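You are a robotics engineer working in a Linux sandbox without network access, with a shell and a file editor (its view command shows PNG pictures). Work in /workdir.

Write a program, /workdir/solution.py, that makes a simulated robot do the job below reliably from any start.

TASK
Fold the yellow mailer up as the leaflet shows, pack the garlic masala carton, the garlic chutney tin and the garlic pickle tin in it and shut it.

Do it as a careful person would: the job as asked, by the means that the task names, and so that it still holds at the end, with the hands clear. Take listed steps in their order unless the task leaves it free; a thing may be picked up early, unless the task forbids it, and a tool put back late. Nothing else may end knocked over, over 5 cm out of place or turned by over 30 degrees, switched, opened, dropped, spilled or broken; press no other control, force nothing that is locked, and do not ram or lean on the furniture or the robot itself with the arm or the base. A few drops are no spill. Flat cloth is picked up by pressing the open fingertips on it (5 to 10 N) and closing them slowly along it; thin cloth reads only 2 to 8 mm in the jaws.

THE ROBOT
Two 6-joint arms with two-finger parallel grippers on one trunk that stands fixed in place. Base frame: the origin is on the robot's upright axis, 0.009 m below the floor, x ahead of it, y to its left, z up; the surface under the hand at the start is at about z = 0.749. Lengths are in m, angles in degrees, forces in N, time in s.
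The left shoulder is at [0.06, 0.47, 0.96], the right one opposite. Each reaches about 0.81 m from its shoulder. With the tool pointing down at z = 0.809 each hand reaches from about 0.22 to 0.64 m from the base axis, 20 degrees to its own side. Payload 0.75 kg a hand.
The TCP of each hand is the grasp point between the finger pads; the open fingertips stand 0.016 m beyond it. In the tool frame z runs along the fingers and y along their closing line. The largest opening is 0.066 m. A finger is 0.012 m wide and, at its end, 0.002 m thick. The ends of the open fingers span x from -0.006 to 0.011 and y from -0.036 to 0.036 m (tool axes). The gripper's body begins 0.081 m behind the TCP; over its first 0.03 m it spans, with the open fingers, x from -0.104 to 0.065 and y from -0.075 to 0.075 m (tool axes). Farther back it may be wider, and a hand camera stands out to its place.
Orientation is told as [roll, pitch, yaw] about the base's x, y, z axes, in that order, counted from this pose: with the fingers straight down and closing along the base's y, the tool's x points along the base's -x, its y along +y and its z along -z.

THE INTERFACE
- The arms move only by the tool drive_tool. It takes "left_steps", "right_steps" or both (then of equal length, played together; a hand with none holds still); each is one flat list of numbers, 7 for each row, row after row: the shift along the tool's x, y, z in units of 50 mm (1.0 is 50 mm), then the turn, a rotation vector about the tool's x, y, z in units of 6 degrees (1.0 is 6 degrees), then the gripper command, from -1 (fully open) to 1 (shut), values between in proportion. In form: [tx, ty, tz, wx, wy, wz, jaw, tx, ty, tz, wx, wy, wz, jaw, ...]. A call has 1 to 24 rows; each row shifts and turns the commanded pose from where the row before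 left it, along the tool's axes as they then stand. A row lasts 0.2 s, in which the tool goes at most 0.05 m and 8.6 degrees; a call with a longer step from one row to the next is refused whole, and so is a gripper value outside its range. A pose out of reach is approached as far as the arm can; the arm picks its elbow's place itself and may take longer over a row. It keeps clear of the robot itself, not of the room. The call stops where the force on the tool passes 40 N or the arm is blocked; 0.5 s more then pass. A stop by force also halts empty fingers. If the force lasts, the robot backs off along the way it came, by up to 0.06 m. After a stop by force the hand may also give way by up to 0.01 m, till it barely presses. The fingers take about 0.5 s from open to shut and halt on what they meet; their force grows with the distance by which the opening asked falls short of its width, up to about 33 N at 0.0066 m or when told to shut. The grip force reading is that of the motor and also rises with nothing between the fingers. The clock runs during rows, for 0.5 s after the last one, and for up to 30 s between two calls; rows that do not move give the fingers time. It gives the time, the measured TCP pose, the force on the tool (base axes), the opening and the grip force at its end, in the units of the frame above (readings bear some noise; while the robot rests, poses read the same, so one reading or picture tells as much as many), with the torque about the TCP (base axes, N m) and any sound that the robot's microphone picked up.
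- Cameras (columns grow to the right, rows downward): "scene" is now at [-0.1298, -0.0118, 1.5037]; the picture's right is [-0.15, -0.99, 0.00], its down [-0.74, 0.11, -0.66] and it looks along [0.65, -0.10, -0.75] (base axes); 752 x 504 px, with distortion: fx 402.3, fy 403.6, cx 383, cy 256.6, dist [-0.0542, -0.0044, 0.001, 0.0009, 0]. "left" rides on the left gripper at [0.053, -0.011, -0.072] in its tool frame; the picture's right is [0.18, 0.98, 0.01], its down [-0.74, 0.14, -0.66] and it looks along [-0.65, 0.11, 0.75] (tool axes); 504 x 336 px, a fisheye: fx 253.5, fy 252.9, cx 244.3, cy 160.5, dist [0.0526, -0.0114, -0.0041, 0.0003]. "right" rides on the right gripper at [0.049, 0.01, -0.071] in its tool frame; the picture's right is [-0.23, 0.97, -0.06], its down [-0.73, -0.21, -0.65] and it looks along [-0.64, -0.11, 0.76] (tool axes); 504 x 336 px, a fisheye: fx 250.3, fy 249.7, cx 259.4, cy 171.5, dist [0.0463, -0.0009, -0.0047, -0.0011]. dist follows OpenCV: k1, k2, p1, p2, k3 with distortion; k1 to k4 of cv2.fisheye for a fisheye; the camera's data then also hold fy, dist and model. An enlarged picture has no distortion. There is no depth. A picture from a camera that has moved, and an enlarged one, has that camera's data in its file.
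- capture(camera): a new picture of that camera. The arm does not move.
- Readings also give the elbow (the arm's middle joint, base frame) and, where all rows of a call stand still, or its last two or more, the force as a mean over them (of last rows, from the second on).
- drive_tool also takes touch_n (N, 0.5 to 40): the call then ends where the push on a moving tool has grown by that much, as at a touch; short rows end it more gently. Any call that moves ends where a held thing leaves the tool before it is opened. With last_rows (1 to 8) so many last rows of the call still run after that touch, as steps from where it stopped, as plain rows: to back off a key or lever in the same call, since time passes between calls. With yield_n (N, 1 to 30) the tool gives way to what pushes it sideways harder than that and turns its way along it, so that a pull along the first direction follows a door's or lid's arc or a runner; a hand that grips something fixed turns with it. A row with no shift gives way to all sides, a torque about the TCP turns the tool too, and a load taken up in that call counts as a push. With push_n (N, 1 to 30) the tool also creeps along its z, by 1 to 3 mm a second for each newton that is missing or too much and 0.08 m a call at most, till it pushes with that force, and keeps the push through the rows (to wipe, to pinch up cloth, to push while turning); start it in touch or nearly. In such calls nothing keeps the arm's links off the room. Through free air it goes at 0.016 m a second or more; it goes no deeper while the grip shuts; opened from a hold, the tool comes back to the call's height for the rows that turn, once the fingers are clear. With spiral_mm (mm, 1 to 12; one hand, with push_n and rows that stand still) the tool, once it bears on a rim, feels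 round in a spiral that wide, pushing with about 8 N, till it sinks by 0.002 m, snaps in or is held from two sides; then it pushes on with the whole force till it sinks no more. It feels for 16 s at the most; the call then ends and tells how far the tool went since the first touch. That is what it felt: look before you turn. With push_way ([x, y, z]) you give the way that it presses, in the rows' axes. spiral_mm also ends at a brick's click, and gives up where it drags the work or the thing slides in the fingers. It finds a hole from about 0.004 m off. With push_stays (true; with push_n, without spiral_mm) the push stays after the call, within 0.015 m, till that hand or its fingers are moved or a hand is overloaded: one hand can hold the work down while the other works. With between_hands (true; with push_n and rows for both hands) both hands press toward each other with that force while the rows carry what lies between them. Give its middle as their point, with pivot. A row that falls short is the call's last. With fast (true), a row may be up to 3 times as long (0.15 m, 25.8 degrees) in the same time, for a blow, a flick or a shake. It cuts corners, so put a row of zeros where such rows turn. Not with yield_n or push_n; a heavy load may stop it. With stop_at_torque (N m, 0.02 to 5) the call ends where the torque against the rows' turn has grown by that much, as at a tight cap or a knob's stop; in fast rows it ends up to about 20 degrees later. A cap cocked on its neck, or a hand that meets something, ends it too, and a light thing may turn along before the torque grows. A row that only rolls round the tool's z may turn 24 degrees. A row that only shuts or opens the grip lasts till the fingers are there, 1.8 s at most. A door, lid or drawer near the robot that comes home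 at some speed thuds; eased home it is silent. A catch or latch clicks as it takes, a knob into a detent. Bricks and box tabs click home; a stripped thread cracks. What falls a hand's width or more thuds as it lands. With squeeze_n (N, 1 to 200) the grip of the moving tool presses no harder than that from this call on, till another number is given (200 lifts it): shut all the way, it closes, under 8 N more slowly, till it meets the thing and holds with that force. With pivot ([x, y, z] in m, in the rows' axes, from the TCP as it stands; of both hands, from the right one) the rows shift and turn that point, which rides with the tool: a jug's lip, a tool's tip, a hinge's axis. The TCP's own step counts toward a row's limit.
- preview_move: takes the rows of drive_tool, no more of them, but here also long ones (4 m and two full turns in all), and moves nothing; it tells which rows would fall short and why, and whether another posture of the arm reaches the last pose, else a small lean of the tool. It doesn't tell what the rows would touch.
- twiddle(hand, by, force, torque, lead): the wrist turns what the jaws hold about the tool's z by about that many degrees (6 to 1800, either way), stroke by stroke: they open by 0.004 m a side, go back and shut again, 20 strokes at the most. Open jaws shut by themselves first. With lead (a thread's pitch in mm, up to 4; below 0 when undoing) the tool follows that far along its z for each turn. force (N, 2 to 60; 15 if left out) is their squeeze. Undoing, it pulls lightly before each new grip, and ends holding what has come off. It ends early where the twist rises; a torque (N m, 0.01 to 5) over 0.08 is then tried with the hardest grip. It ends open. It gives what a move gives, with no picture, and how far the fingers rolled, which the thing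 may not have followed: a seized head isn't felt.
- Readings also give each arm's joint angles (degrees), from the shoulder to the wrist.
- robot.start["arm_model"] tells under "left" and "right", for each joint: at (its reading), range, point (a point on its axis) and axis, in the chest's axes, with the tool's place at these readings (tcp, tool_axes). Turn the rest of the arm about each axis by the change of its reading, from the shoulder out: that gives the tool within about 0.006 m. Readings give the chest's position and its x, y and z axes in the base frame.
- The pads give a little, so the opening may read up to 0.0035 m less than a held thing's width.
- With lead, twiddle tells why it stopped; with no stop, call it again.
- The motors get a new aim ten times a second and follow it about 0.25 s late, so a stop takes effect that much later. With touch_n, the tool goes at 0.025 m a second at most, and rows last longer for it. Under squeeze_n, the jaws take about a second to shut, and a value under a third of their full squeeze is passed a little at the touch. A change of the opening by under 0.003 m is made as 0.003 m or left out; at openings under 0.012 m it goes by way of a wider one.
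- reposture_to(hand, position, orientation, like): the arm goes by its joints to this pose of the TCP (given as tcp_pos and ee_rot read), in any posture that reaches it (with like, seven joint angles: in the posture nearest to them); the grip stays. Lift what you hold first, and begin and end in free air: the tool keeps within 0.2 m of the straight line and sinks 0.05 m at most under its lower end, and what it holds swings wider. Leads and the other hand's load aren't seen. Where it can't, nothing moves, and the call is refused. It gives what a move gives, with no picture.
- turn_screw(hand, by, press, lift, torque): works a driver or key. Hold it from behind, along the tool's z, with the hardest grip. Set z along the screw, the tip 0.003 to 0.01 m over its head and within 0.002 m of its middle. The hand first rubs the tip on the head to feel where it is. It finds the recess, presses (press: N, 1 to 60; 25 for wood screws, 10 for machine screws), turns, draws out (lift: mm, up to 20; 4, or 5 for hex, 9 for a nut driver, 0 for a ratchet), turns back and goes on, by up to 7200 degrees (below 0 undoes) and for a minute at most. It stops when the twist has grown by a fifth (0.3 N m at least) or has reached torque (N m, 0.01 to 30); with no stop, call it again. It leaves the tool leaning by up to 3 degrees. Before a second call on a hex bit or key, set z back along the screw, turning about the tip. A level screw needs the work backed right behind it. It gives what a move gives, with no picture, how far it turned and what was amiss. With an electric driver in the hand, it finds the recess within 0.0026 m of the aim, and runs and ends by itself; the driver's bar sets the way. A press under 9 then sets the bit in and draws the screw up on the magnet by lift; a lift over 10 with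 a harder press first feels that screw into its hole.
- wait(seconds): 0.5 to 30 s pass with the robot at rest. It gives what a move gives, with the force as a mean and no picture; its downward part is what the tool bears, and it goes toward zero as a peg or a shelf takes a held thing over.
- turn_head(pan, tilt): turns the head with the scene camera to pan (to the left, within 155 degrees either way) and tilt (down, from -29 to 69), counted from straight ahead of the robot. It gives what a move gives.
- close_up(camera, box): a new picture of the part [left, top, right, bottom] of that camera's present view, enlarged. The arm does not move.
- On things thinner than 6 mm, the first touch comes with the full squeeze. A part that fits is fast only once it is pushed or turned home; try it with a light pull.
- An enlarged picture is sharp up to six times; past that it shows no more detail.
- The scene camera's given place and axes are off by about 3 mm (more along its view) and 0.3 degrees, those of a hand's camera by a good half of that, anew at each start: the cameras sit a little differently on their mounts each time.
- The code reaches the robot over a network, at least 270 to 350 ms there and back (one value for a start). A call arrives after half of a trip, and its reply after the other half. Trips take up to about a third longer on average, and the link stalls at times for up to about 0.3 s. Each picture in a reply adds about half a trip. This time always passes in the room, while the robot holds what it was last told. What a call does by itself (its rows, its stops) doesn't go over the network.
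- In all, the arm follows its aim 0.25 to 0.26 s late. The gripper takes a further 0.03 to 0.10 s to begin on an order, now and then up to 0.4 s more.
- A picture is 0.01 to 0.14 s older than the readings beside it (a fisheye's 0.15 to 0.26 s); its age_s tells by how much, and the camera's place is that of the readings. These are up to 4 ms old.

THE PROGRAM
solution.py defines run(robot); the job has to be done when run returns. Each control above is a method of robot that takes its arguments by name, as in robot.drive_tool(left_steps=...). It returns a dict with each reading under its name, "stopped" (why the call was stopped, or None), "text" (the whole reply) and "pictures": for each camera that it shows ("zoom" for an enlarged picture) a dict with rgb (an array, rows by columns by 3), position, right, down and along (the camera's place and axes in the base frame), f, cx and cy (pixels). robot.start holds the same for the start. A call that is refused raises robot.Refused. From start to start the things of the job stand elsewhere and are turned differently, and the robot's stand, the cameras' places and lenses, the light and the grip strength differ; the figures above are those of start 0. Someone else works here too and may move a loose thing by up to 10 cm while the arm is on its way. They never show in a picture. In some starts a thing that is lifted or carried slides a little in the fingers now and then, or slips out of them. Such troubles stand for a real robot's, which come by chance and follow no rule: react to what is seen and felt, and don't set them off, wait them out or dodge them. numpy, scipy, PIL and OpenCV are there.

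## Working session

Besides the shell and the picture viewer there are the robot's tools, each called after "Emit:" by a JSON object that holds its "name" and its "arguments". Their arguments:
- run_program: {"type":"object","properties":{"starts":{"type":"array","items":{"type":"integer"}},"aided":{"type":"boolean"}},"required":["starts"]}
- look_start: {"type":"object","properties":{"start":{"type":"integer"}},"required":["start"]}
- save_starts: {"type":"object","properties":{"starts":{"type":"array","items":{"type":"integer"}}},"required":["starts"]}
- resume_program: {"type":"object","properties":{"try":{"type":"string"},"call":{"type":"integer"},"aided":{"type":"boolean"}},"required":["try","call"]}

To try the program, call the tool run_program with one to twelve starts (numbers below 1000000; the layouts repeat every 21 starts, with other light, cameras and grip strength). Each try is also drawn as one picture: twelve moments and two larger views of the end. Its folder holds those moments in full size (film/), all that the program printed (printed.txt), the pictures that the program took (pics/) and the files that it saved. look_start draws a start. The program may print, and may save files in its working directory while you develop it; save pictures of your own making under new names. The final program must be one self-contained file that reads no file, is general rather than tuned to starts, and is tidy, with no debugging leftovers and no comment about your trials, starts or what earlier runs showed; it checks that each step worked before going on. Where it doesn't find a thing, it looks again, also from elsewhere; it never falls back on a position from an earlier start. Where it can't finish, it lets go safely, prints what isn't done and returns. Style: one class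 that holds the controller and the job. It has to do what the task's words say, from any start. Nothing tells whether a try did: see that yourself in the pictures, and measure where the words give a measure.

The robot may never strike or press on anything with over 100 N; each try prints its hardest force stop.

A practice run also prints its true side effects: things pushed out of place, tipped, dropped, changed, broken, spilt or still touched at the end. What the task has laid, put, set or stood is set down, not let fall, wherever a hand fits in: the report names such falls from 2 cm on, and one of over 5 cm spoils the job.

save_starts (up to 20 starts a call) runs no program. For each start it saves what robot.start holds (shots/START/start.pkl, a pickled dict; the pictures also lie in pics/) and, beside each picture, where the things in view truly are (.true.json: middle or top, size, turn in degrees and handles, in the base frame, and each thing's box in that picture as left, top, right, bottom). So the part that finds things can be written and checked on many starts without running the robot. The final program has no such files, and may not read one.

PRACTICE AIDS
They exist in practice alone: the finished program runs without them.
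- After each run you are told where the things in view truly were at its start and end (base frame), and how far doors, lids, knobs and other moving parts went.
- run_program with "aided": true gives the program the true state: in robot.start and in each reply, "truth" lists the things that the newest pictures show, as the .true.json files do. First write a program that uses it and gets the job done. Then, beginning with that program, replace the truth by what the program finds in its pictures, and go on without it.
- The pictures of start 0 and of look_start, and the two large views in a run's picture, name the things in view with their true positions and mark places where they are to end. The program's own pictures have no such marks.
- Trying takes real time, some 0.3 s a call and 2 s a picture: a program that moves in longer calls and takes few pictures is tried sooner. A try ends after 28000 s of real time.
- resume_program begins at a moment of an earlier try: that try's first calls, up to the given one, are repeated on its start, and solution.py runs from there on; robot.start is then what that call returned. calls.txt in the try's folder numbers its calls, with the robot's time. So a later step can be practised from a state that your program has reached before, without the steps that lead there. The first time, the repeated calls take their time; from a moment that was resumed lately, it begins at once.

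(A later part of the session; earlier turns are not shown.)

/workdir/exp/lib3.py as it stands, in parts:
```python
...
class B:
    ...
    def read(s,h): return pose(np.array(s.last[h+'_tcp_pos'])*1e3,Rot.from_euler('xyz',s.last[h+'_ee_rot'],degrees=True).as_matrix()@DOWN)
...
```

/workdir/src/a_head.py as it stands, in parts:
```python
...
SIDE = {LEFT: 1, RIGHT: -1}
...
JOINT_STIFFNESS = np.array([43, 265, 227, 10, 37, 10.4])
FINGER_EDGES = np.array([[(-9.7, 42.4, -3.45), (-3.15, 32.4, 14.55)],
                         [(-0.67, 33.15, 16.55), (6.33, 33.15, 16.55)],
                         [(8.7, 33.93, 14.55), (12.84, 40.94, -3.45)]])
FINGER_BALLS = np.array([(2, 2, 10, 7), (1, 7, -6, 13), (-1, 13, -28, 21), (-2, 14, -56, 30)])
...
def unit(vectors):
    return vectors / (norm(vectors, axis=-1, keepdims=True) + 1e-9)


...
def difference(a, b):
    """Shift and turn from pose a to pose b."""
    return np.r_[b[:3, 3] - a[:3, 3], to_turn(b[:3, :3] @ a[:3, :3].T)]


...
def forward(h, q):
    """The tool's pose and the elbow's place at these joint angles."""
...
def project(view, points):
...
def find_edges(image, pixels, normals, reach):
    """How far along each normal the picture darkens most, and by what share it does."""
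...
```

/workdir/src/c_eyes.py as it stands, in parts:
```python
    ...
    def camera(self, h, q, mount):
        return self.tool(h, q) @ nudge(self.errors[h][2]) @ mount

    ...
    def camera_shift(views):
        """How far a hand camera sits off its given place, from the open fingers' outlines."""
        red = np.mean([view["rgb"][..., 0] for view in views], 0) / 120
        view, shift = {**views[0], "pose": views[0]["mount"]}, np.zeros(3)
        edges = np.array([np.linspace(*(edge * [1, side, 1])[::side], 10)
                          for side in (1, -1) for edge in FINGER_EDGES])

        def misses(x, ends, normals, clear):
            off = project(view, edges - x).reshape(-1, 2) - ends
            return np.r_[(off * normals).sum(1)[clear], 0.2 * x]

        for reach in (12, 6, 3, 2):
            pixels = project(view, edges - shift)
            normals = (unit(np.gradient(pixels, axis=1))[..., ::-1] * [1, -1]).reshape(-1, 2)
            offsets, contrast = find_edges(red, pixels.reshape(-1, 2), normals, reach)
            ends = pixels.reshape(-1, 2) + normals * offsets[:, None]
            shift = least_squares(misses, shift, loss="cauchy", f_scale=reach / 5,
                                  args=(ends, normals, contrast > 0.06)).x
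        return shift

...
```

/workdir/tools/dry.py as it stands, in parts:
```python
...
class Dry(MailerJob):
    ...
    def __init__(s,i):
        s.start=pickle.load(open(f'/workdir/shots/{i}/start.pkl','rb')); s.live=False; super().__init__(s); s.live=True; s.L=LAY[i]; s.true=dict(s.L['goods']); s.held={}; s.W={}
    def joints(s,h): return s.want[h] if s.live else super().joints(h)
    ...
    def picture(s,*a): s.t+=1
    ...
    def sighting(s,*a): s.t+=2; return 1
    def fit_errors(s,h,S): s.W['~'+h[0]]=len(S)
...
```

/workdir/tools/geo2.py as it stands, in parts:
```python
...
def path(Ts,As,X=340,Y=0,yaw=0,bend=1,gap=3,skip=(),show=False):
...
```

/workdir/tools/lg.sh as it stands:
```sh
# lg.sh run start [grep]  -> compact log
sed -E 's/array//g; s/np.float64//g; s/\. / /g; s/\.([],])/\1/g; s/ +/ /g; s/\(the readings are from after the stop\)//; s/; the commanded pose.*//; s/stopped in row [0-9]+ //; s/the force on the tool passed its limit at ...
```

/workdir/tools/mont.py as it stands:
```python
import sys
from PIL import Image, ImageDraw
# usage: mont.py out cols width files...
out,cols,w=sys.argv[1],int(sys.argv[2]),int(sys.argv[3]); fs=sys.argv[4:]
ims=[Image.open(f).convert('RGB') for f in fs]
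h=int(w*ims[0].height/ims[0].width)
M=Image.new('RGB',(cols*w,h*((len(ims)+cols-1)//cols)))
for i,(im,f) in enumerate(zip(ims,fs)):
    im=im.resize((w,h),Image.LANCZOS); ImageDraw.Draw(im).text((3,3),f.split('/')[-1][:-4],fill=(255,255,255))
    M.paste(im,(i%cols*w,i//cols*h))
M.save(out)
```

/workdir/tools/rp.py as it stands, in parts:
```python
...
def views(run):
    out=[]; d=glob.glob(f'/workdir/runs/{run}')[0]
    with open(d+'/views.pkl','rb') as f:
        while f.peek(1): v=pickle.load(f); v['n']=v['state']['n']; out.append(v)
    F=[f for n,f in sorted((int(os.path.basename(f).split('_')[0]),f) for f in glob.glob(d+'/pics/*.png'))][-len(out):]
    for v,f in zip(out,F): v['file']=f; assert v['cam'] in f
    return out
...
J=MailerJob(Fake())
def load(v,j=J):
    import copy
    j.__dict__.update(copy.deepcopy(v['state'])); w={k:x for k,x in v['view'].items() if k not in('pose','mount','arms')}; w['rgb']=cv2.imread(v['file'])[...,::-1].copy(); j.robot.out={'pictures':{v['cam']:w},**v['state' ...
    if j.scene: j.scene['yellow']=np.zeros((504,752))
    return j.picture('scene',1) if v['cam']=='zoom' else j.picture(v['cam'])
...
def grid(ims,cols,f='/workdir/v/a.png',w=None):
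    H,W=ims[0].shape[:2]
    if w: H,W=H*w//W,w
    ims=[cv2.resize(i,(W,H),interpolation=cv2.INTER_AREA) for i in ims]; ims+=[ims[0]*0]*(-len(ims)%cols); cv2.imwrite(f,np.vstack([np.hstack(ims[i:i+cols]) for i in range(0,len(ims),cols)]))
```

View /workdir/v/a.png

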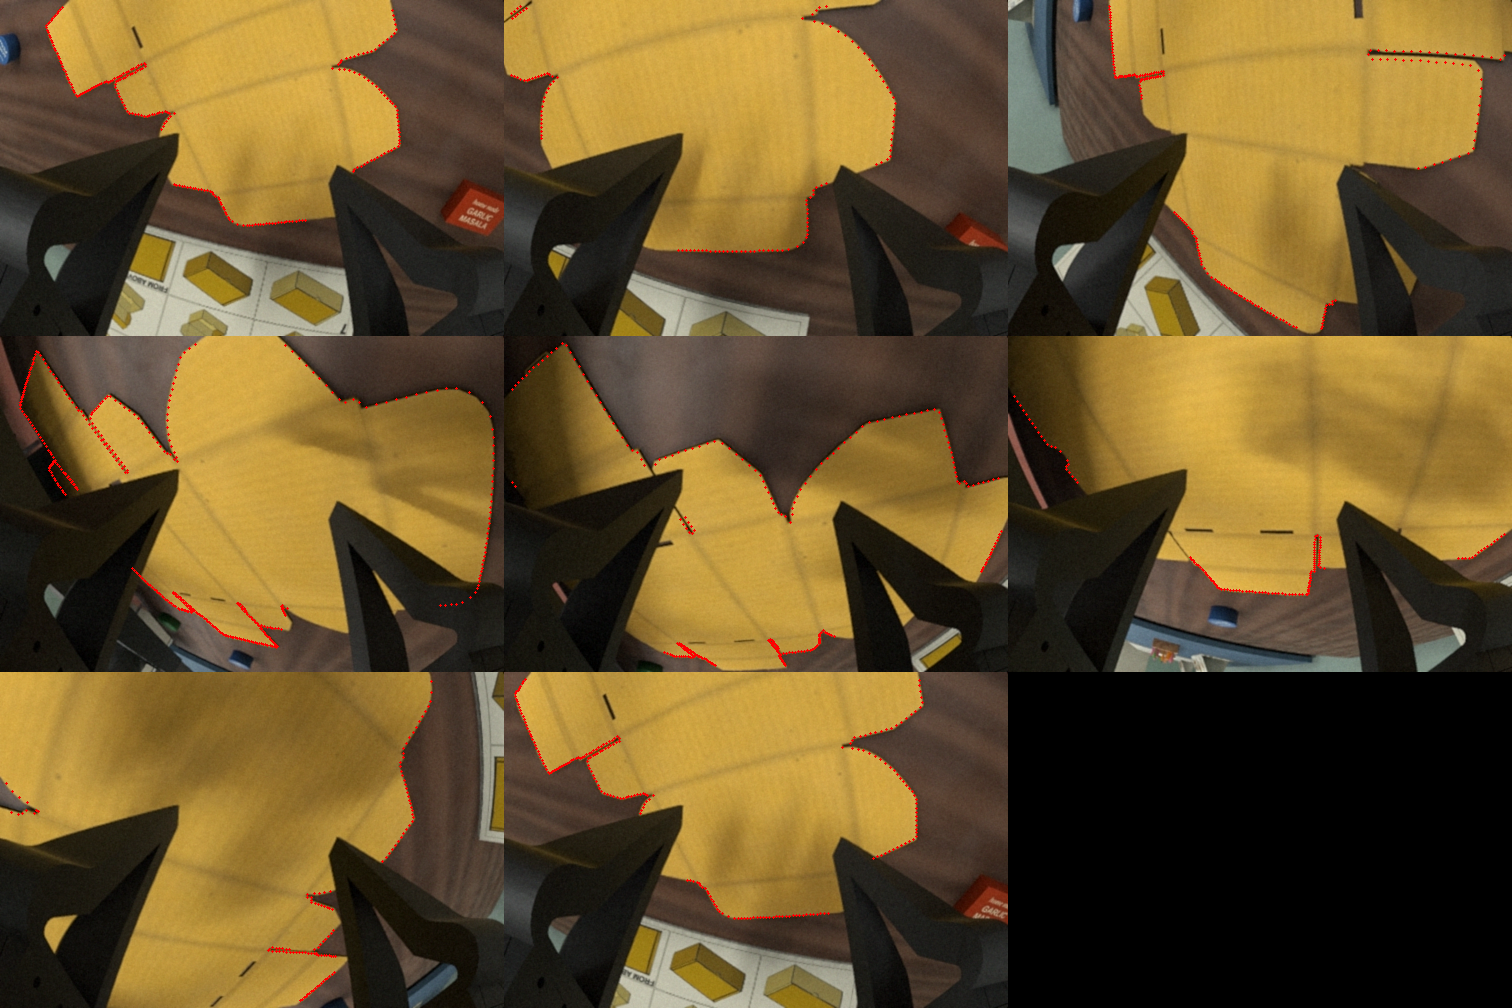

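```bash
cd /workdir && export OMP_NUM_THREADS=1 && cat > tools/cal1.py <<'E'
exec(open('/workdir/tools/rp.py').read())
out={}
for d in sorted(glob.glob('/workdir/runs/'+sys.argv[1])):
    r=os.path.basename(d); V=views(r)
    for h in SIDE:
        S=[]
        for v in V:
            if v['cam']==h and 'sight' in v['where']: load(v); S.append(J.sighting(h,(20,8)))
        S=[s for s in S if s]; out[r,h]=S; J.errors[h]*=0; J.fit_errors(h,S); R=np.array([difference(J.camera(h,s['joints'],np.eye(4)),s['tool']) for s in S])
        print(r,h,J.errors[h].ravel(),'shift',J.camera_shift([s['view'] for s in S]),'rms',np.sqrt((R**2).mean(0)))
        if len(sys.argv)>2: print(np.c_[R,[difference(forward(h,s['joints'])[0],s['tool']) for s in S],[np.sqrt(np.diag(inv(s['weight'].T@s['weight']))) for s in S]])
pickle.dump(out,open('/tmp/cal.pkl','wb'))
E
python tools/cal1.py '050_start0' v;  python tools/cal1.py '050*'
```

```text
050_start0 left [-0.6 -0.2  0.8  1.6  1.  -0.   2.9  1.9  3.7 -0.4 -0.1  0.  -1.5 -0.   6.4 -0.1  0.   0. ] shift [-8.1 -0.7 12.3] rms [1.3 1.4 0.7 0.2 0.2 0.2]
[[-0.7 -0.7 -0.1  0.1 -0.2 -0.   1.1  4.7 -0.8 -0.1  2.   0.6  1.   1.   0.9  0.2  0.3  0.2]
 [-1.1 -1.3  1.   0.5 -0.6 -0.   0.1  4.4  0.5  0.1  1.6  0.9  1.3  1.4  1.   0.8  0.8  0.3]
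 [-0.4  0.4 -0.7 -0.1  0.  -0.1  3.8  2.3  0.9 -0.9  2.   1.   0.5  0.6  0.7  0.1  0.2  0.1]
 [ 2.3 -1.   0.9  0.   0.  -0.   1.6  3.4  0.3 -0.2  1.9  1.4  0.5  0.5  0.8  0.1  0.2  0.1]
 [ 1.1  2.8  0.  -0.1  0.1 -0.2  3.3  5.5  0.9 -0.2  2.1  0.7  0.6  0.6  0.5  0.1  0.2  0.2]
 [-2.   2.1 -1.1 -0.1 -0.1  0.6  2.8  6.2 -1.7 -0.5  1.8  2.   0.5  0.8  0.7  0.2  0.2  0.3]
 [ 0.  -0.2  0.3  0.   0.2  0.1  2.   5.  -1.7 -0.3  2.1  1.2  0.5  0.5  0.7  0.2  0.2  0.1]
 [-0.7 -0.4  0.6  0.  -0.2 -0.   1.5  5.3 -0.2 -0.2  2.   0.8  0.7  0.7  0.7  0.2  0.2  0.1]]
050_start0 right [ 1.6  0.   0.4 -4.6 -1.7 -2.6 -1.3  4.6  1.1 -0.1 -0.1  0.1  1.3  0.8  0.7  0.  -0.  -0. ] shift [-5.   1.3  1.4] rms [0.7 0.5 0.4 0.1 0.1 0.1]
[[ -0.7   1.1   0.4  -0.2  -0.   -0.   -0.6   7.   -1.8  -3.6  -4.    5.7   0.7   1.    0.8   0.2   0.2   0.1]
 [ -0.3   0.3   0.3  -0.2  -0.   -0.   -1.1   6.1  -2.4  -3.5  -3.3   6.4   0.5   0.7   0.5   0.2   0.2   0.1]
 [ -0.8   0.2   0.3   0.   -0.1  -0.  -13.9   6.7  -7.7  -4.3  -3.1   6.3   0.6   0.8   0.9   0.2   0.2   0.2]
 [  0.7  -0.1  -0.3  -0.    0.    0.1  -1.8   0.9  -8.3  -3.   -3.1   5.5   0.5   0.5   0.5   0.1   0.1   0.1]
 [  1.2   0.7   0.2  -0.    0.    0.1  -0.5   3.4  -2.5  -2.6  -3.    7.5   0.5   0.5   0.5   0.1   0.1   0.1]
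 [  0.4  -0.3   0.3   0.1  -0.   -0.1  -4.8   3.8  -4.6  -2.4  -4.5   6.4   1.2   0.6   0.5   0.2   0.2   0.3]
 [ -0.5  -0.    0.3   0.    0.3  -0.4  -8.7   8.8  -4.5  -4.7  -3.1   5.7   1.1   1.3   1.2   0.3   0.3   0.5]
 [ -0.6  -0.5  -0.7   0.   -0.    0.   -1.4   8.2  -0.8  -3.2  -3.6   6.9   0.7   0.8   0.8   0.2   0.2   0.2]]
050_start0 left [-0.6 -0.2  0.8  1.6  1.  -0.   2.9  1.9  3.7 -0.4 -0.1  0.  -1.5 -0.   6.4 -0.1  0.   0. ] shift [-8.1 -0.7 12.3] rms [1.3 1.4 0.7 0.2 0.2 0.2]
050_start0 right [ 1.6  0.   0.4 -4.6 -1.7 -2.6 -1.3  4.6  1.1 -0.1 -0.1  0.1  1.3  0.8  0.7  0.  -0.  -0. ] shift [-5.   1.3  1.4] rms [0.7 0.5 0.4 0.1 0.1 0.1]
050_start14 left [-0.5  0.6  0.8  2.9 -0.7 -3.4  2.1  8.  11.3 -0.  -0.6  0.   0.5  0.8  7.7 -0.2 -0.2  0. ] shift [-9.6  0.2 24.4] rms [1.5 1.  0.3 0.1 0.2 0.1]
050_start14 right [ 0.3  0.4 -0.5 -1.4  0.3  0.3 -3.1  5.8  2.1  0.2  0.4  0.  -1.9 -0.5  2.8  0.1  0.1 -0. ] shift [-6.5  0.6  3.1] rms [0.9 0.6 0.4 0.2 0.3 0.1]
050_start3 left [-1.3 -0.  -0.1  3.6 -0.4  0.8 -5.9  1.4  8.1 -0.4  0.8  0.1 -2.1  1.7  5.7  0.1 -0.3 -0. ] shift [0.2 5.7 6.8] rms [1.2 1.2 0.5 0.3 0.2 0.1]
050_start3 right [ 0.4  1.2 -0.4 -0.3  1.6  1.1  4.2 -0.5  4.9  0.2 -0.1  0.  -0.5  0.4 -0.3 -0.1 -0.2  0. ] shift [-0.6 -0.9 -0.2] rms [0.3 0.8 0.6 0.2 0.2 0.1]
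050_start8 left [ 0.8  0.7  0.  -2.1  1.7  0.5  5.   0.9  9.3  0.  -0.4 -0.  -1.8  1.5  8.1 -0.2 -0.1  0. ] shift [-9.3  0.5 12.3] rms [1.3 1.2 0.8 0.2 0.2 0.1]
050_start8 right [ 0.7  0.3 -0.4 -2.4 -0.4  3.7 -3.8  4.1  1.1  0.1  0.2  0.  -0.3 -0.8 -3.5  0.1  0.   0. ] shift [-0.2  5.2 -3.8] rms [0.6 0.4 0.8 0.3 0.2 0.2]
```

```bash
cd /workdir && export OMP_NUM_THREADS=1 && cat > /tmp/a.py <<'E'
exec(open('/workdir/tools/rp.py').read())
C=pickle.load(open('/tmp/cal.pkl','rb')); ims=[]
for k,S in list(C.items())[:8]:
    V=[s['view'] for s in S]; im=np.uint8(np.max([v['rgb'] for v in V],0))[...,::-1]; view={**V[0],'pose':V[0]['mount']}
    E=np.array([np.linspace(*(e*[1,sd,1])[::sd],10) for sd in(1,-1) for e in FINGER_EDGES]); P=project(view,E); N=unit(np.gradient(P,axis=1))[...,::-1]*[1,-1]
    im=cv2.resize(im,None,fx=3,fy=3)
    for p,n in zip(P.reshape(-1,2),N.reshape(-1,2)): cv2.circle(im,tuple(np.int32((p+.5)*3)),2,(0,0,255),-1); cv2.line(im,tuple(np.int32((p+.5)*3)),tuple(np.int32((p+.5+4*n)*3)),(255,255,0))
    c=np.int32(P.mean((0,1))*3); ims.append(im[c[1]-150:c[1]+150,c[0]-400:c[0]+400])
grid(ims,2)
E
python /tmp/a.py
```

```text
(no output)
```

View /workdir/v/a.png

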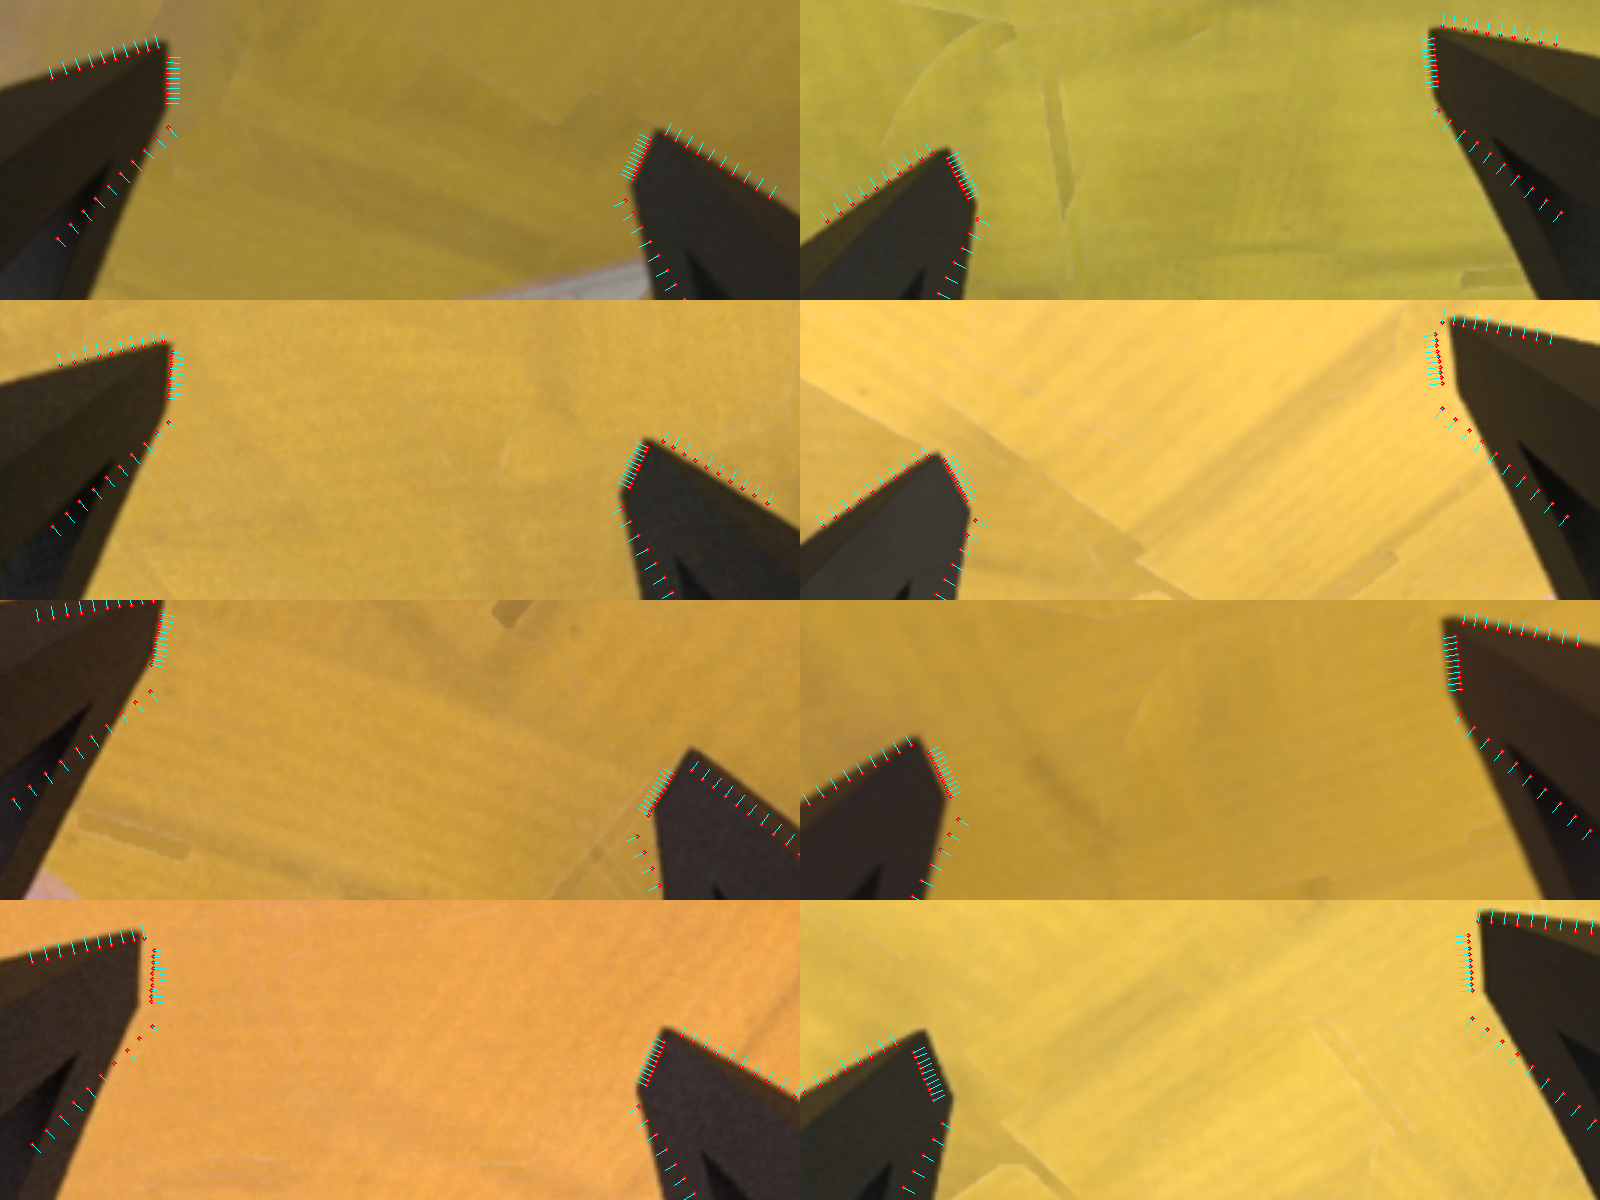

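```bash
cd /workdir && export OMP_NUM_THREADS=1 && cat > /tmp/a.py <<'E'
exec(open('/workdir/tools/rp.py').read())
np.set_printoptions(precision=2)
C=pickle.load(open('/tmp/cal.pkl','rb')); D=[]
for k,S in C.items():
    V=[s['view'] for s in S]; m=V[0]['mount'].copy(); m[:3]=np.mean([v['mount'][:3] for v in V],0); D.append((np.float32(np.mean([v['rgb'][...,0] for v in V],0))/120,{**V[0],'pose':m}))
for i in range(20):
    st=pickle.load(open(f'/workdir/shots/{i}/start.pkl','rb')); J.reply=J.robot.out=st
    for h in SIDE: v=J.picture(h); D.append((cv2.GaussianBlur(np.float32(v['rgb'][...,0]),(0,0),.7)/120,{**v,'pose':v['mount']}))
def edges(p):
    F=np.array([[(p[0],p[1],-3.45),(p[2],p[3],14.55)],[(-2,p[4],p[5]),(5.5,p[4],p[5])],[(p[6],p[7],14.55),(p[8],p[9],-3.45)]])
    return F,np.array([np.linspace(*(e*[1,sd,1])[::sd],10) for sd in(1,-1) for e in F])
p0=np.array([-9.7,42.4,-3.15,34.4,33.15,16.2,8,33.2,12.8,35]); x=np.r_[p0,np.zeros(3*len(D))]
for reach in(10,6,3,2,2):
    E=edges(x)[1]; O=[]
    for k,(im,v) in enumerate(D):
        P=project(v,E-x[10+3*k:13+3*k]); N=(unit(np.gradient(P,axis=1))[...,::-1]*[-1,1]).reshape(-1,2); P=P.reshape(-1,2); o,c=find_edges(im,P,N,reach); O.append((P+N*o[:,None],N,c>.06))
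    def f(x):
        E=edges(x)[1]; return np.r_[np.concatenate([((project(v,E-x[10+3*k:13+3*k]).reshape(-1,2)-e)*N).sum(1)*c for k,((im,v),(e,N,c)) in enumerate(zip(D,O))]),.1*x[10:],.1*(x[:10]-p0)]
    x=least_squares(f,x,loss='soft_l1',f_scale=reach/5,max_nfev=6).x
r=f(x)[:60*len(D)].reshape(-1,6,10); print(edges(x)[0]); s=x[10:].reshape(-1,3); print(s[:8],s.mean(0),s.std(0),np.median(abs(r[:8]),(0,2)),s[::2].mean(0),s[1::2].mean(0)); print(s[8:].reshape(20,2,3)[[0,14,3,8]].reshape(-1,3))
E
time python /tmp/a.py
```

```text
[[[-8.85 35.01 -3.45]
  [-2.36 33.21 14.55]]

 [[-2.   33.01 16.35]
  [ 5.5  33.01 16.35]]

 [[ 8.46 35.96 14.55]
  [12.19 43.36 -3.45]]]
[[-0.27  0.58  0.57]
 [ 1.54 -0.03 -1.15]
 [ 1.32  0.56 -1.36]
 [-1.24 -0.96  2.46]
 [-2.42  0.27 -0.33]
 [-0.25  1.26 -0.97]
 [-0.86  1.24  0.39]
 [ 0.   -1.59 -1.47]] [0.   0.5  0.06] [1.38 1.1  1.54] [0.13 0.16 0.15 0.12 0.14 0.11] [-0.19  1.04  0.18] [ 0.19 -0.04 -0.06]
[[-0.16  0.4   0.42]
 [ 1.66 -0.07 -1.26]
 [ 1.65  0.36 -1.35]
 [-1.27 -1.06  2.73]
 [-2.6   0.52  0.08]
 [-0.47  1.07 -0.96]
 [-0.87  1.07  0.81]
 [ 0.21 -2.02 -1.58]]
real	0m6.449s
user	0m6.185s
sys	0m0.240s
```

```bash
cd /workdir && export OMP_NUM_THREADS=1 && cat >> /tmp/a.py <<'E'
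ims=[]
for k,(im,v) in enumerate(D[:4]):
    P=project(v,edges(x)[1]-s[k]); im=cv2.cvtColor(np.uint8(np.clip(cv2.resize(im,None,fx=3,fy=3)**.5*180,0,255)),cv2.COLOR_GRAY2BGR)
    for p in P.reshape(-1,2): cv2.circle(im,tuple(np.int32((p+.5)*3)),1,(0,0,255),-1)
    c=np.int32(P.mean((0,1))*3); ims.append(im[c[1]-150:c[1]+150,c[0]-400:c[0]+400])
grid(ims,2); print(np.mean([o[2] for o in O[:8]],0).reshape(6,10).mean(1))
E
sed -i 's/p0=np.array(\[-9.7,42.4,-3.15,34.4,33.15,16.2,8,33.2,12.8,35\])/p0=np.array([-9.7,42.4,-3.15,34.4,33.15,16.2,8,33.2,14.8,34])/' /tmp/a.py; python /tmp/a.py
```

```text
[[[-8.94 35.   -3.45]
  [-2.63 33.3  14.55]]

 [[-2.   33.1  16.55]
  [ 5.5  33.1  16.55]]

 [[ 8.39 36.02 14.55]
  [12.06 43.6  -3.45]]]
[[-0.31  0.56  0.59]
 [ 1.51  0.   -1.13]
 [ 1.26  0.56 -1.42]
 [-1.32 -0.92  2.41]
 [-2.45  0.25 -0.36]
 [-0.3   1.3  -1.02]
 [-0.96  1.22  0.38]
 [-0.08 -1.57 -1.46]] [-0.04  0.5   0.04] [1.38 1.08 1.54] [0.12 0.15 0.18 0.09 0.14 0.12] [-0.22  1.01  0.14] [ 0.14 -0.01 -0.07]
[[-0.21  0.37  0.43]
 [ 1.61 -0.05 -1.22]
 [ 1.62  0.34 -1.49]
 [-1.33 -1.03  2.65]
 [-2.65  0.49  0.  ]
 [-0.5   1.12 -1.  ]
 [-0.95  1.03  0.79]
 [ 0.12 -1.98 -1.52]]
[1. 1. 1. 1. 1. 1.]
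```

View /workdir/v/a.png

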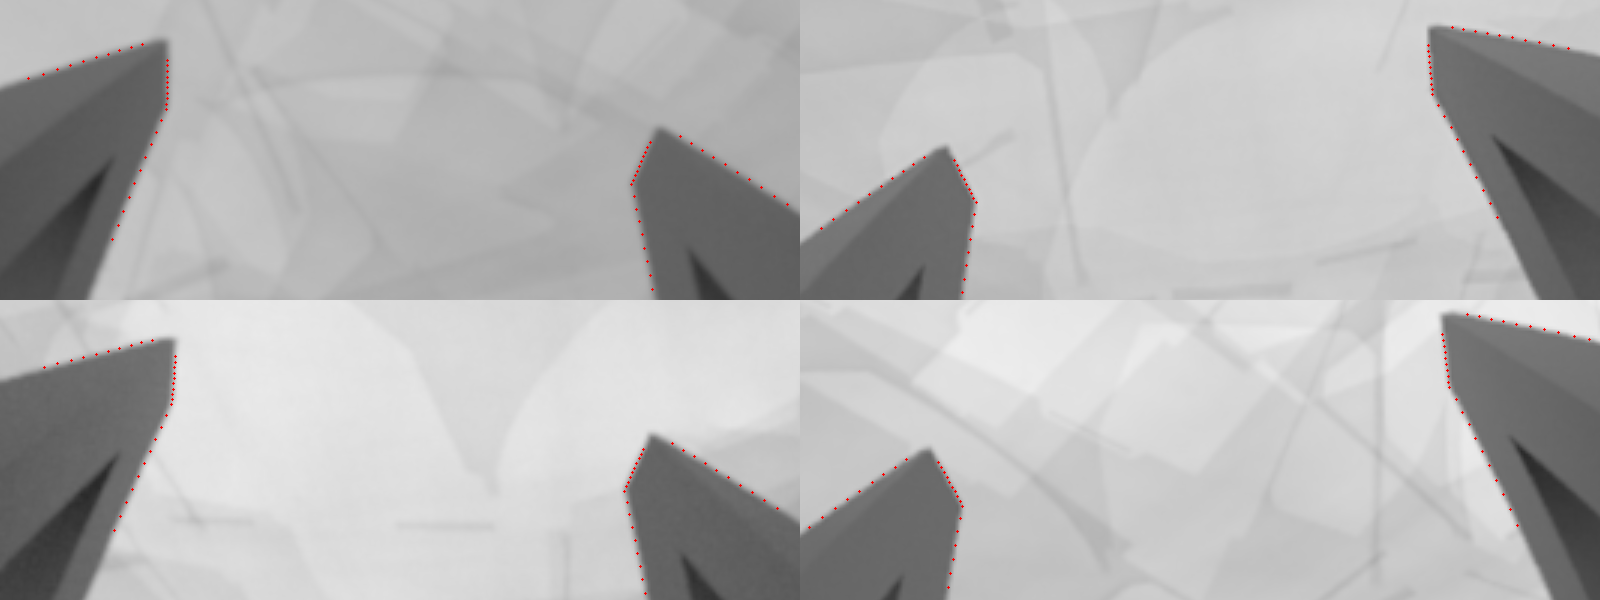

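```bash
cd /workdir && export OMP_NUM_THREADS=1 && python - <<'E'
import sys; sys.path.insert(0,'/workdir/tools'); from ed import *
sub('a_head','[(-9.7, 42.4, -3.45), (-3.15, 32.4, 14.55)]','[(-8.9, 35.0, -3.45), (-2.5, 33.25, 14.55)]')
sub('a_head','[(-0.67, 33.15, 16.55), (6.33, 33.15, 16.55)]','[(-1.0, 33.05, 16.45), (6.7, 33.05, 16.45)]')
sub('a_head','[(8.7, 33.93, 14.55), (12.84, 40.94, -3.45)]','[(8.4, 36.0, 14.55), (12.1, 43.5, -3.45)]')
sub('c_eyes','axis=1))[..., ::-1] * [1, -1])','axis=1))[..., ::-1] * [-1, 1])')
sub('c_eyes','''view, shift = {**views[0], "pose": views[0]["mount"]}, np.zeros(3)''','''view = {**views[0], "pose": np.mean([view["mount"] for view in views], 0)}
        shift = np.zeros(3)''')
E
python tools/cal1.py '050*'; python tools/cal1.py '050_start8' v
```

```text
050_start0 left [-0.6  0.2 -0.1  1.6  1.2  0.   2.6  1.   0.8 -0.2  0.1  0.  -0.3  0.6  0.3 -0.1 -0.1 -0. ] shift [-0.3  0.6  0.6] rms [0.5 0.5 0.4 0.2 0.2 0.2]
050_start0 right [ 1.5  0.3  0.1 -4.6 -1.6 -2.7 -2.7  5.5  0.  -0.1 -0.2  0.1  1.7  0.2 -1.2 -0.  -0.1 -0. ] shift [ 1.5 -0.  -1.1] rms [0.4 0.6 0.4 0.1 0.1 0.2]
050_start14 left [-0.8  0.7  0.5  2.8 -0.3 -3.6  1.1  4.   2.5 -0.1 -0.4  0.   1.4  0.7 -1.5 -0.2 -0.4  0. ] shift [ 1.3  0.6 -1.4] rms [0.3 0.6 0.4 0.1 0.2 0.1]
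050_start14 right [ 0.2  0.5 -0.6 -1.4  0.3  0.2 -4.   6.5  2.4  0.1  0.3  0.  -1.3 -0.9  2.2  0.  -0.1  0. ] shift [-1.3 -0.9  2.4] rms [0.4 0.5 0.3 0.1 0.2 0.1]
050_start3 left [-1.5  0.2 -0.3  3.5 -0.   0.8 -6.9  0.1  0.6 -0.6  0.6  0.1 -2.6  0.4 -0.5 -0.1 -0.3 -0. ] shift [-2.4  0.3 -0.4] rms [0.5 0.9 0.7 0.2 0.1 0.1]
050_start3 right [ 0.4  1.2 -0.3 -0.4  1.6  1.2  5.1 -0.2  3.7  0.2 -0.1  0.  -0.3  1.1 -1.1 -0.  -0.2  0. ] shift [-0.3  1.3 -1. ] rms [0.3 0.6 0.6 0.2 0.1 0.1]
050_start8 left [ 0.5  0.9 -0.4 -2.2  2.1  0.3  4.  -2.7  2.7  0.1 -0.3 -0.  -0.9  1.4  0.3 -0.2 -0.2 -0. ] shift [-0.9  1.2  0.4] rms [0.3 0.4 0.5 0.1 0.1 0.1]
050_start8 right [ 0.7  0.4 -0.4 -2.4 -0.5  3.7 -4.3  3.7  3.3  0.1  0.2  0.  -0.2 -1.5 -1.7  0.  -0.   0. ] shift [-0.  -1.6 -1.5] rms [0.4 0.5 0.7 0.3 0.2 0.2]
050_start8 left [ 0.5  0.9 -0.4 -2.2  2.1  0.3  4.  -2.7  2.7  0.1 -0.3 -0.  -0.9  1.4  0.3 -0.2 -0.2 -0. ] shift [-0.9  1.2  0.4] rms [0.3 0.4 0.5 0.1 0.1 0.1]
[[-0.  -0.7  0.2  0.2  0.1  0.   1.2  3.4 -3.6  3.7  0.4 -1.2  1.1  1.4  1.4  0.3  0.4  0.2]
 [ 0.7  0.2 -0.6 -0.1  0.1  0.2 -0.2  4.3 -3.8  3.1  0.9 -1.6  1.   1.5  1.5  0.9  0.6  0.3]
 [-0.   0.1  0.5  0.   0.1 -0.  -5.1 -6.8 -1.4  0.3  0.9 -3.2  0.5  0.5  0.7  0.1  0.2  0.1]
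 [-0.2  0.   0.  -0.  -0.1  0.  -2.5  1.9 -2.5  2.3  1.1 -1.9  0.5  0.5  0.5  0.1  0.1  0.1]
 [ 0.4 -0.4 -0.2  0.   0.1 -0.1 -0.4  0.4 -2.5  2.3  1.  -2.3  0.5  0.5  0.5  0.1  0.2  0.1]
 [ 0.   0.6  0.3  0.  -0.   0.1 -1.5  2.  -5.1  2.6  0.2 -2.1  1.1  0.8  0.6  0.2  0.2  0.3]
 [ 0.1 -0.4 -0.1  0.   0.1 -0.1  0.2  0.  -4.   2.9  0.5 -1.6  0.7  0.7  0.7  0.2  0.2  0.1]
 [-0.4 -0.6  1.3  0.1 -0.   0.1 -0.3  3.1 -2.9  3.4  0.4 -1.5  0.7  1.1  1.2  0.3  0.3  0.2]]
050_start8 right [ 0.7  0.4 -0.4 -2.4 -0.5  3.7 -4.3  3.7  3.3  0.1  0.2  0.  -0.2 -1.5 -1.7  0.  -0.   0. ] shift [-0.  -1.6 -1.5] rms [0.4 0.5 0.7 0.3 0.2 0.2]
[[ 0.2  0.3 -0.3 -0.1  0.  -0.1 -2.   4.   1.9 -1.  -1.1 -2.2  1.2  0.8  0.8  0.2  0.4  0.2]
 [-0.5  0.9  0.3 -0.5 -0.3 -0.1 -3.1  4.3  2.1 -1.9 -1.5 -2.   1.4  1.3  0.7  0.7  0.8  0.3]
 [ 0.3  0.1 -0.1  0.  -0.  -0.  -8.6  3.9 -1.2 -1.   1.4 -0.5  0.5  0.5  0.6  0.1  0.2  0.1]
 [-0.1  0.2 -0.2 -0.  -0.   0.1 -2.4  3.6 -2.2 -3.1 -0.5 -1.7  0.5  0.5  0.5  0.1  0.2  0.1]
 [ 0.1  0.1  0.3 -0.  -0.   0.1 -1.6  5.4  2.6 -1.1 -0.9 -1.2  0.5  0.5  0.6  0.1  0.2  0.1]
 [ 0.8 -0.8 -0.1  0.2  0.1  0.2 -3.2  4.4  1.3 -0.7 -0.4 -1.3  0.8  0.7  0.8  0.2  0.2  0.2]
 [-0.6 -0.5  0.1  0.   0.2 -0.4 -6.5  7.1  2.6  0.2  0.4 -1.2  0.6  0.9  1.   0.2  0.3  0.2]
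 [-0.4  0.2  1.9 -0.5  0.2 -0.1 -4.1  8.7  5.7 -0.5 -0.9 -1.6  0.5  0.5  0.8  0.2  0.2  0.1]]
```

```bash
cd /workdir && bash tools/lg.sh 050 14 'spot'; bash tools/lg.sh 050 8 'spot|rake'; W=260 bash tools/lg.sh 050 0 'roll_side|crease_side:1|pinch [lr]'; python tools/mont.py v/a.png 2 752 runs/050_start14/pics/092_scene.png runs/050_start8/pics/003_scene.png runs/050_start0/pics/003_scene.png runs/050_start3/pics/003_scene.png
```

```text
62 93s spot find_goods:3 pickle tin (([379.6, -304.4, 90 ]), False) true [380 -308 743 -135 0]
62 93s spot find_goods:3 chutney tin (([226.8, -267.4, 90 ]), True) true [212 -271 740 117 0]
62 93s spot find_goods:3 masala carton (([430 , 394.6, 90 ]), True) true [430 392 741 89 0]
65 100s spot clear_table:21.take:11 pickle tin (([376.1, -302.1, 0 ]), False) true [380 -308 743 -135 0]
75 119s spot clear_table:38.find_goods:3 pickle tin (([433 , -421.7, 0 ]), False) true [435 -425 743 -135 0]
62 90s spot find_goods:3 pickle tin (([480.3, 330.3, 90 ]), False) true [482 329 743 135 0]
62 90s spot find_goods:3 chutney tin (([596.1, -351 , 0 ]), False) true [596 -352 742 -136 0]
62 90s spot find_goods:3 masala carton (([635.7, -143.9, 146.3]), True) true [637 -146 742 -34 0]
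65 97s spot clear_table:21.take:11 pickle tin (([479.2, 329.1, 0 ]), False) true [482 329 743 135 0]
75 114s spot clear_table:38.find_goods:3 pickle tin (([443.7, 406.5, 90 ]), False) true [445 407 743 134 0]
77 122s > clear_table:21.take:5.rake:8.go:14 r w36.0 off[0 9.5 -1.3] 
78 !! clear_table:21.take:5.rake:9 None None clock: 126.5
79 128s > clear_table:21.take:5.rake:9 r w36.0 off[-0.6 0.4 6.8] 
80 131s > clear_table:21.take:5.rake:10.home:1 r w36.0 off[-4.9 -1.2 4.4] 
81 131s spot clear_table:21.take:5.rake:11.find_goods:3 masala carton (([572.4, -181.2, 146.3]), True) true [573 -183 742 -34 0]
85 141s spot clear_table:21.take:11 masala carton (([569.7, -181.5, 146.3]), True) true [573 -183 742 -34 0]
95 160s spot clear_table:38.find_goods:3 masala carton (([567.2, -176.8, 146.3]), True) true [568 -179 742 -34 0]
121 207s pinch right back_ear True 2.0
168 322s pinch left front_ear True 2.2
195 394s pinch left back_ear True 2.0
213 448s pinch left front_ear True 1.8
238 515s pinch right back_ear True 1.8
256 567s pinch right front_ear True 1.8
288 643s pinch right inner True 1.8
296 666s look crease_side:14 True met0.87 M[352 -15 750 -0.7] err[-1 1 -1 0.3] b77 f82 Lbe80 Rbe81 Lfe81(80) Rfe82 Ro50 Rt22(26) Ri8(6)
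297 670s > roll_side:6 l w27.7 off[-1 -1.4 -2.4] 
298 670s look roll_side:10 True met0.91 M[351.2 -13.4 750 -0.7] err[-0.8 0.6 -1 0.3] b77 f82 Lbe79 Rbe81 Lfe80 Rfe82 Ro49 Rt22(26) Ri8(6)
299 672s > roll_side:11.gather:18 l w64.7 off[1.5 0.3 -1.1] 
300 673s > roll_side:11.gather:19 l w64.7 off[0.4 0.1 0.7] 
301 675s > roll_side:11.gather:20 l w63.4 off[0.5 -2 8.5] 
302 676s > roll_side:11.gather:22 l w51.7 off[0.2 -3.8 9.7] 
303 678s > roll_side:11.gather:22 l w40.5 off[0.4 -5 10.3] 
304 682s > roll_side:14.go:14 r w61.8 off[-3.1 -0.3 -0.3] 
305 684s > roll_side:15 r w61.8 off[-2.7 0 0 ] 
307 696s > roll_side:18 r w23.8 off[-1.3 3.9 3.3] 
308 697s > roll_side:23 r w8.4 off[-1 0.7 0.9] 
309 !! roll_side:25 None click, click 
309 699s > roll_side:25 r w8.4 off[-0.5 0.9 4.7] 
310 701s > roll_side:28 r w8.1 off[-1.3 0.8 -0.1] 
311 703s > roll_side:29 r w26.2 off[-1 0.5 -0.1] 
312 704s > roll_side:30 r w26.2 off[-1.8 -0.9 -3 ] 
313 706s > roll_side:31 r w0.0 off[-2.2 -0.9 -1.8] 
314 709s > roll_side:32 r w0.0 off[0.7 -0.2 5 ] 
315 712s > roll_side:33 r w0.0 off[0.6 -1.9 -2.4] 
316 713s > roll_side:36.leave:4 r w0.0 off[2 -1.6 -3 ] 
317 715s > roll_side:36.leave:5 r w0.0 off[0.5 -0.3 -1.4] 
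318 717s > roll_side:37.leave:4 l w41.6 off[-0.4 -2 1.3] 
319 719s > roll_side:37.leave:5 l w41.6 off[-0.4 -0.2 0.6] 
320 719s look roll_side:38 True met0.80 M[361.1 -13.4 750 0.2] err[-0.9 0.6 -1 0.2] b87 f89 Lbe80 Rbe90 Lfe75 Rfe90 Ro89 Rt93(88) Ri93(91)Traceback (most recent call last):
  File "/workdir/tools/mont.py", line 5, in <module>
    ims=[Image.open(f).convert('RGB') for f in fs]
         ~~~~~~~~~~^^^
    fp = builtins.open(filename, "rb")
FileNotFoundError: [Errno 2] No such file or directory: 'runs/050_start0/pics/003_scene.png'
```

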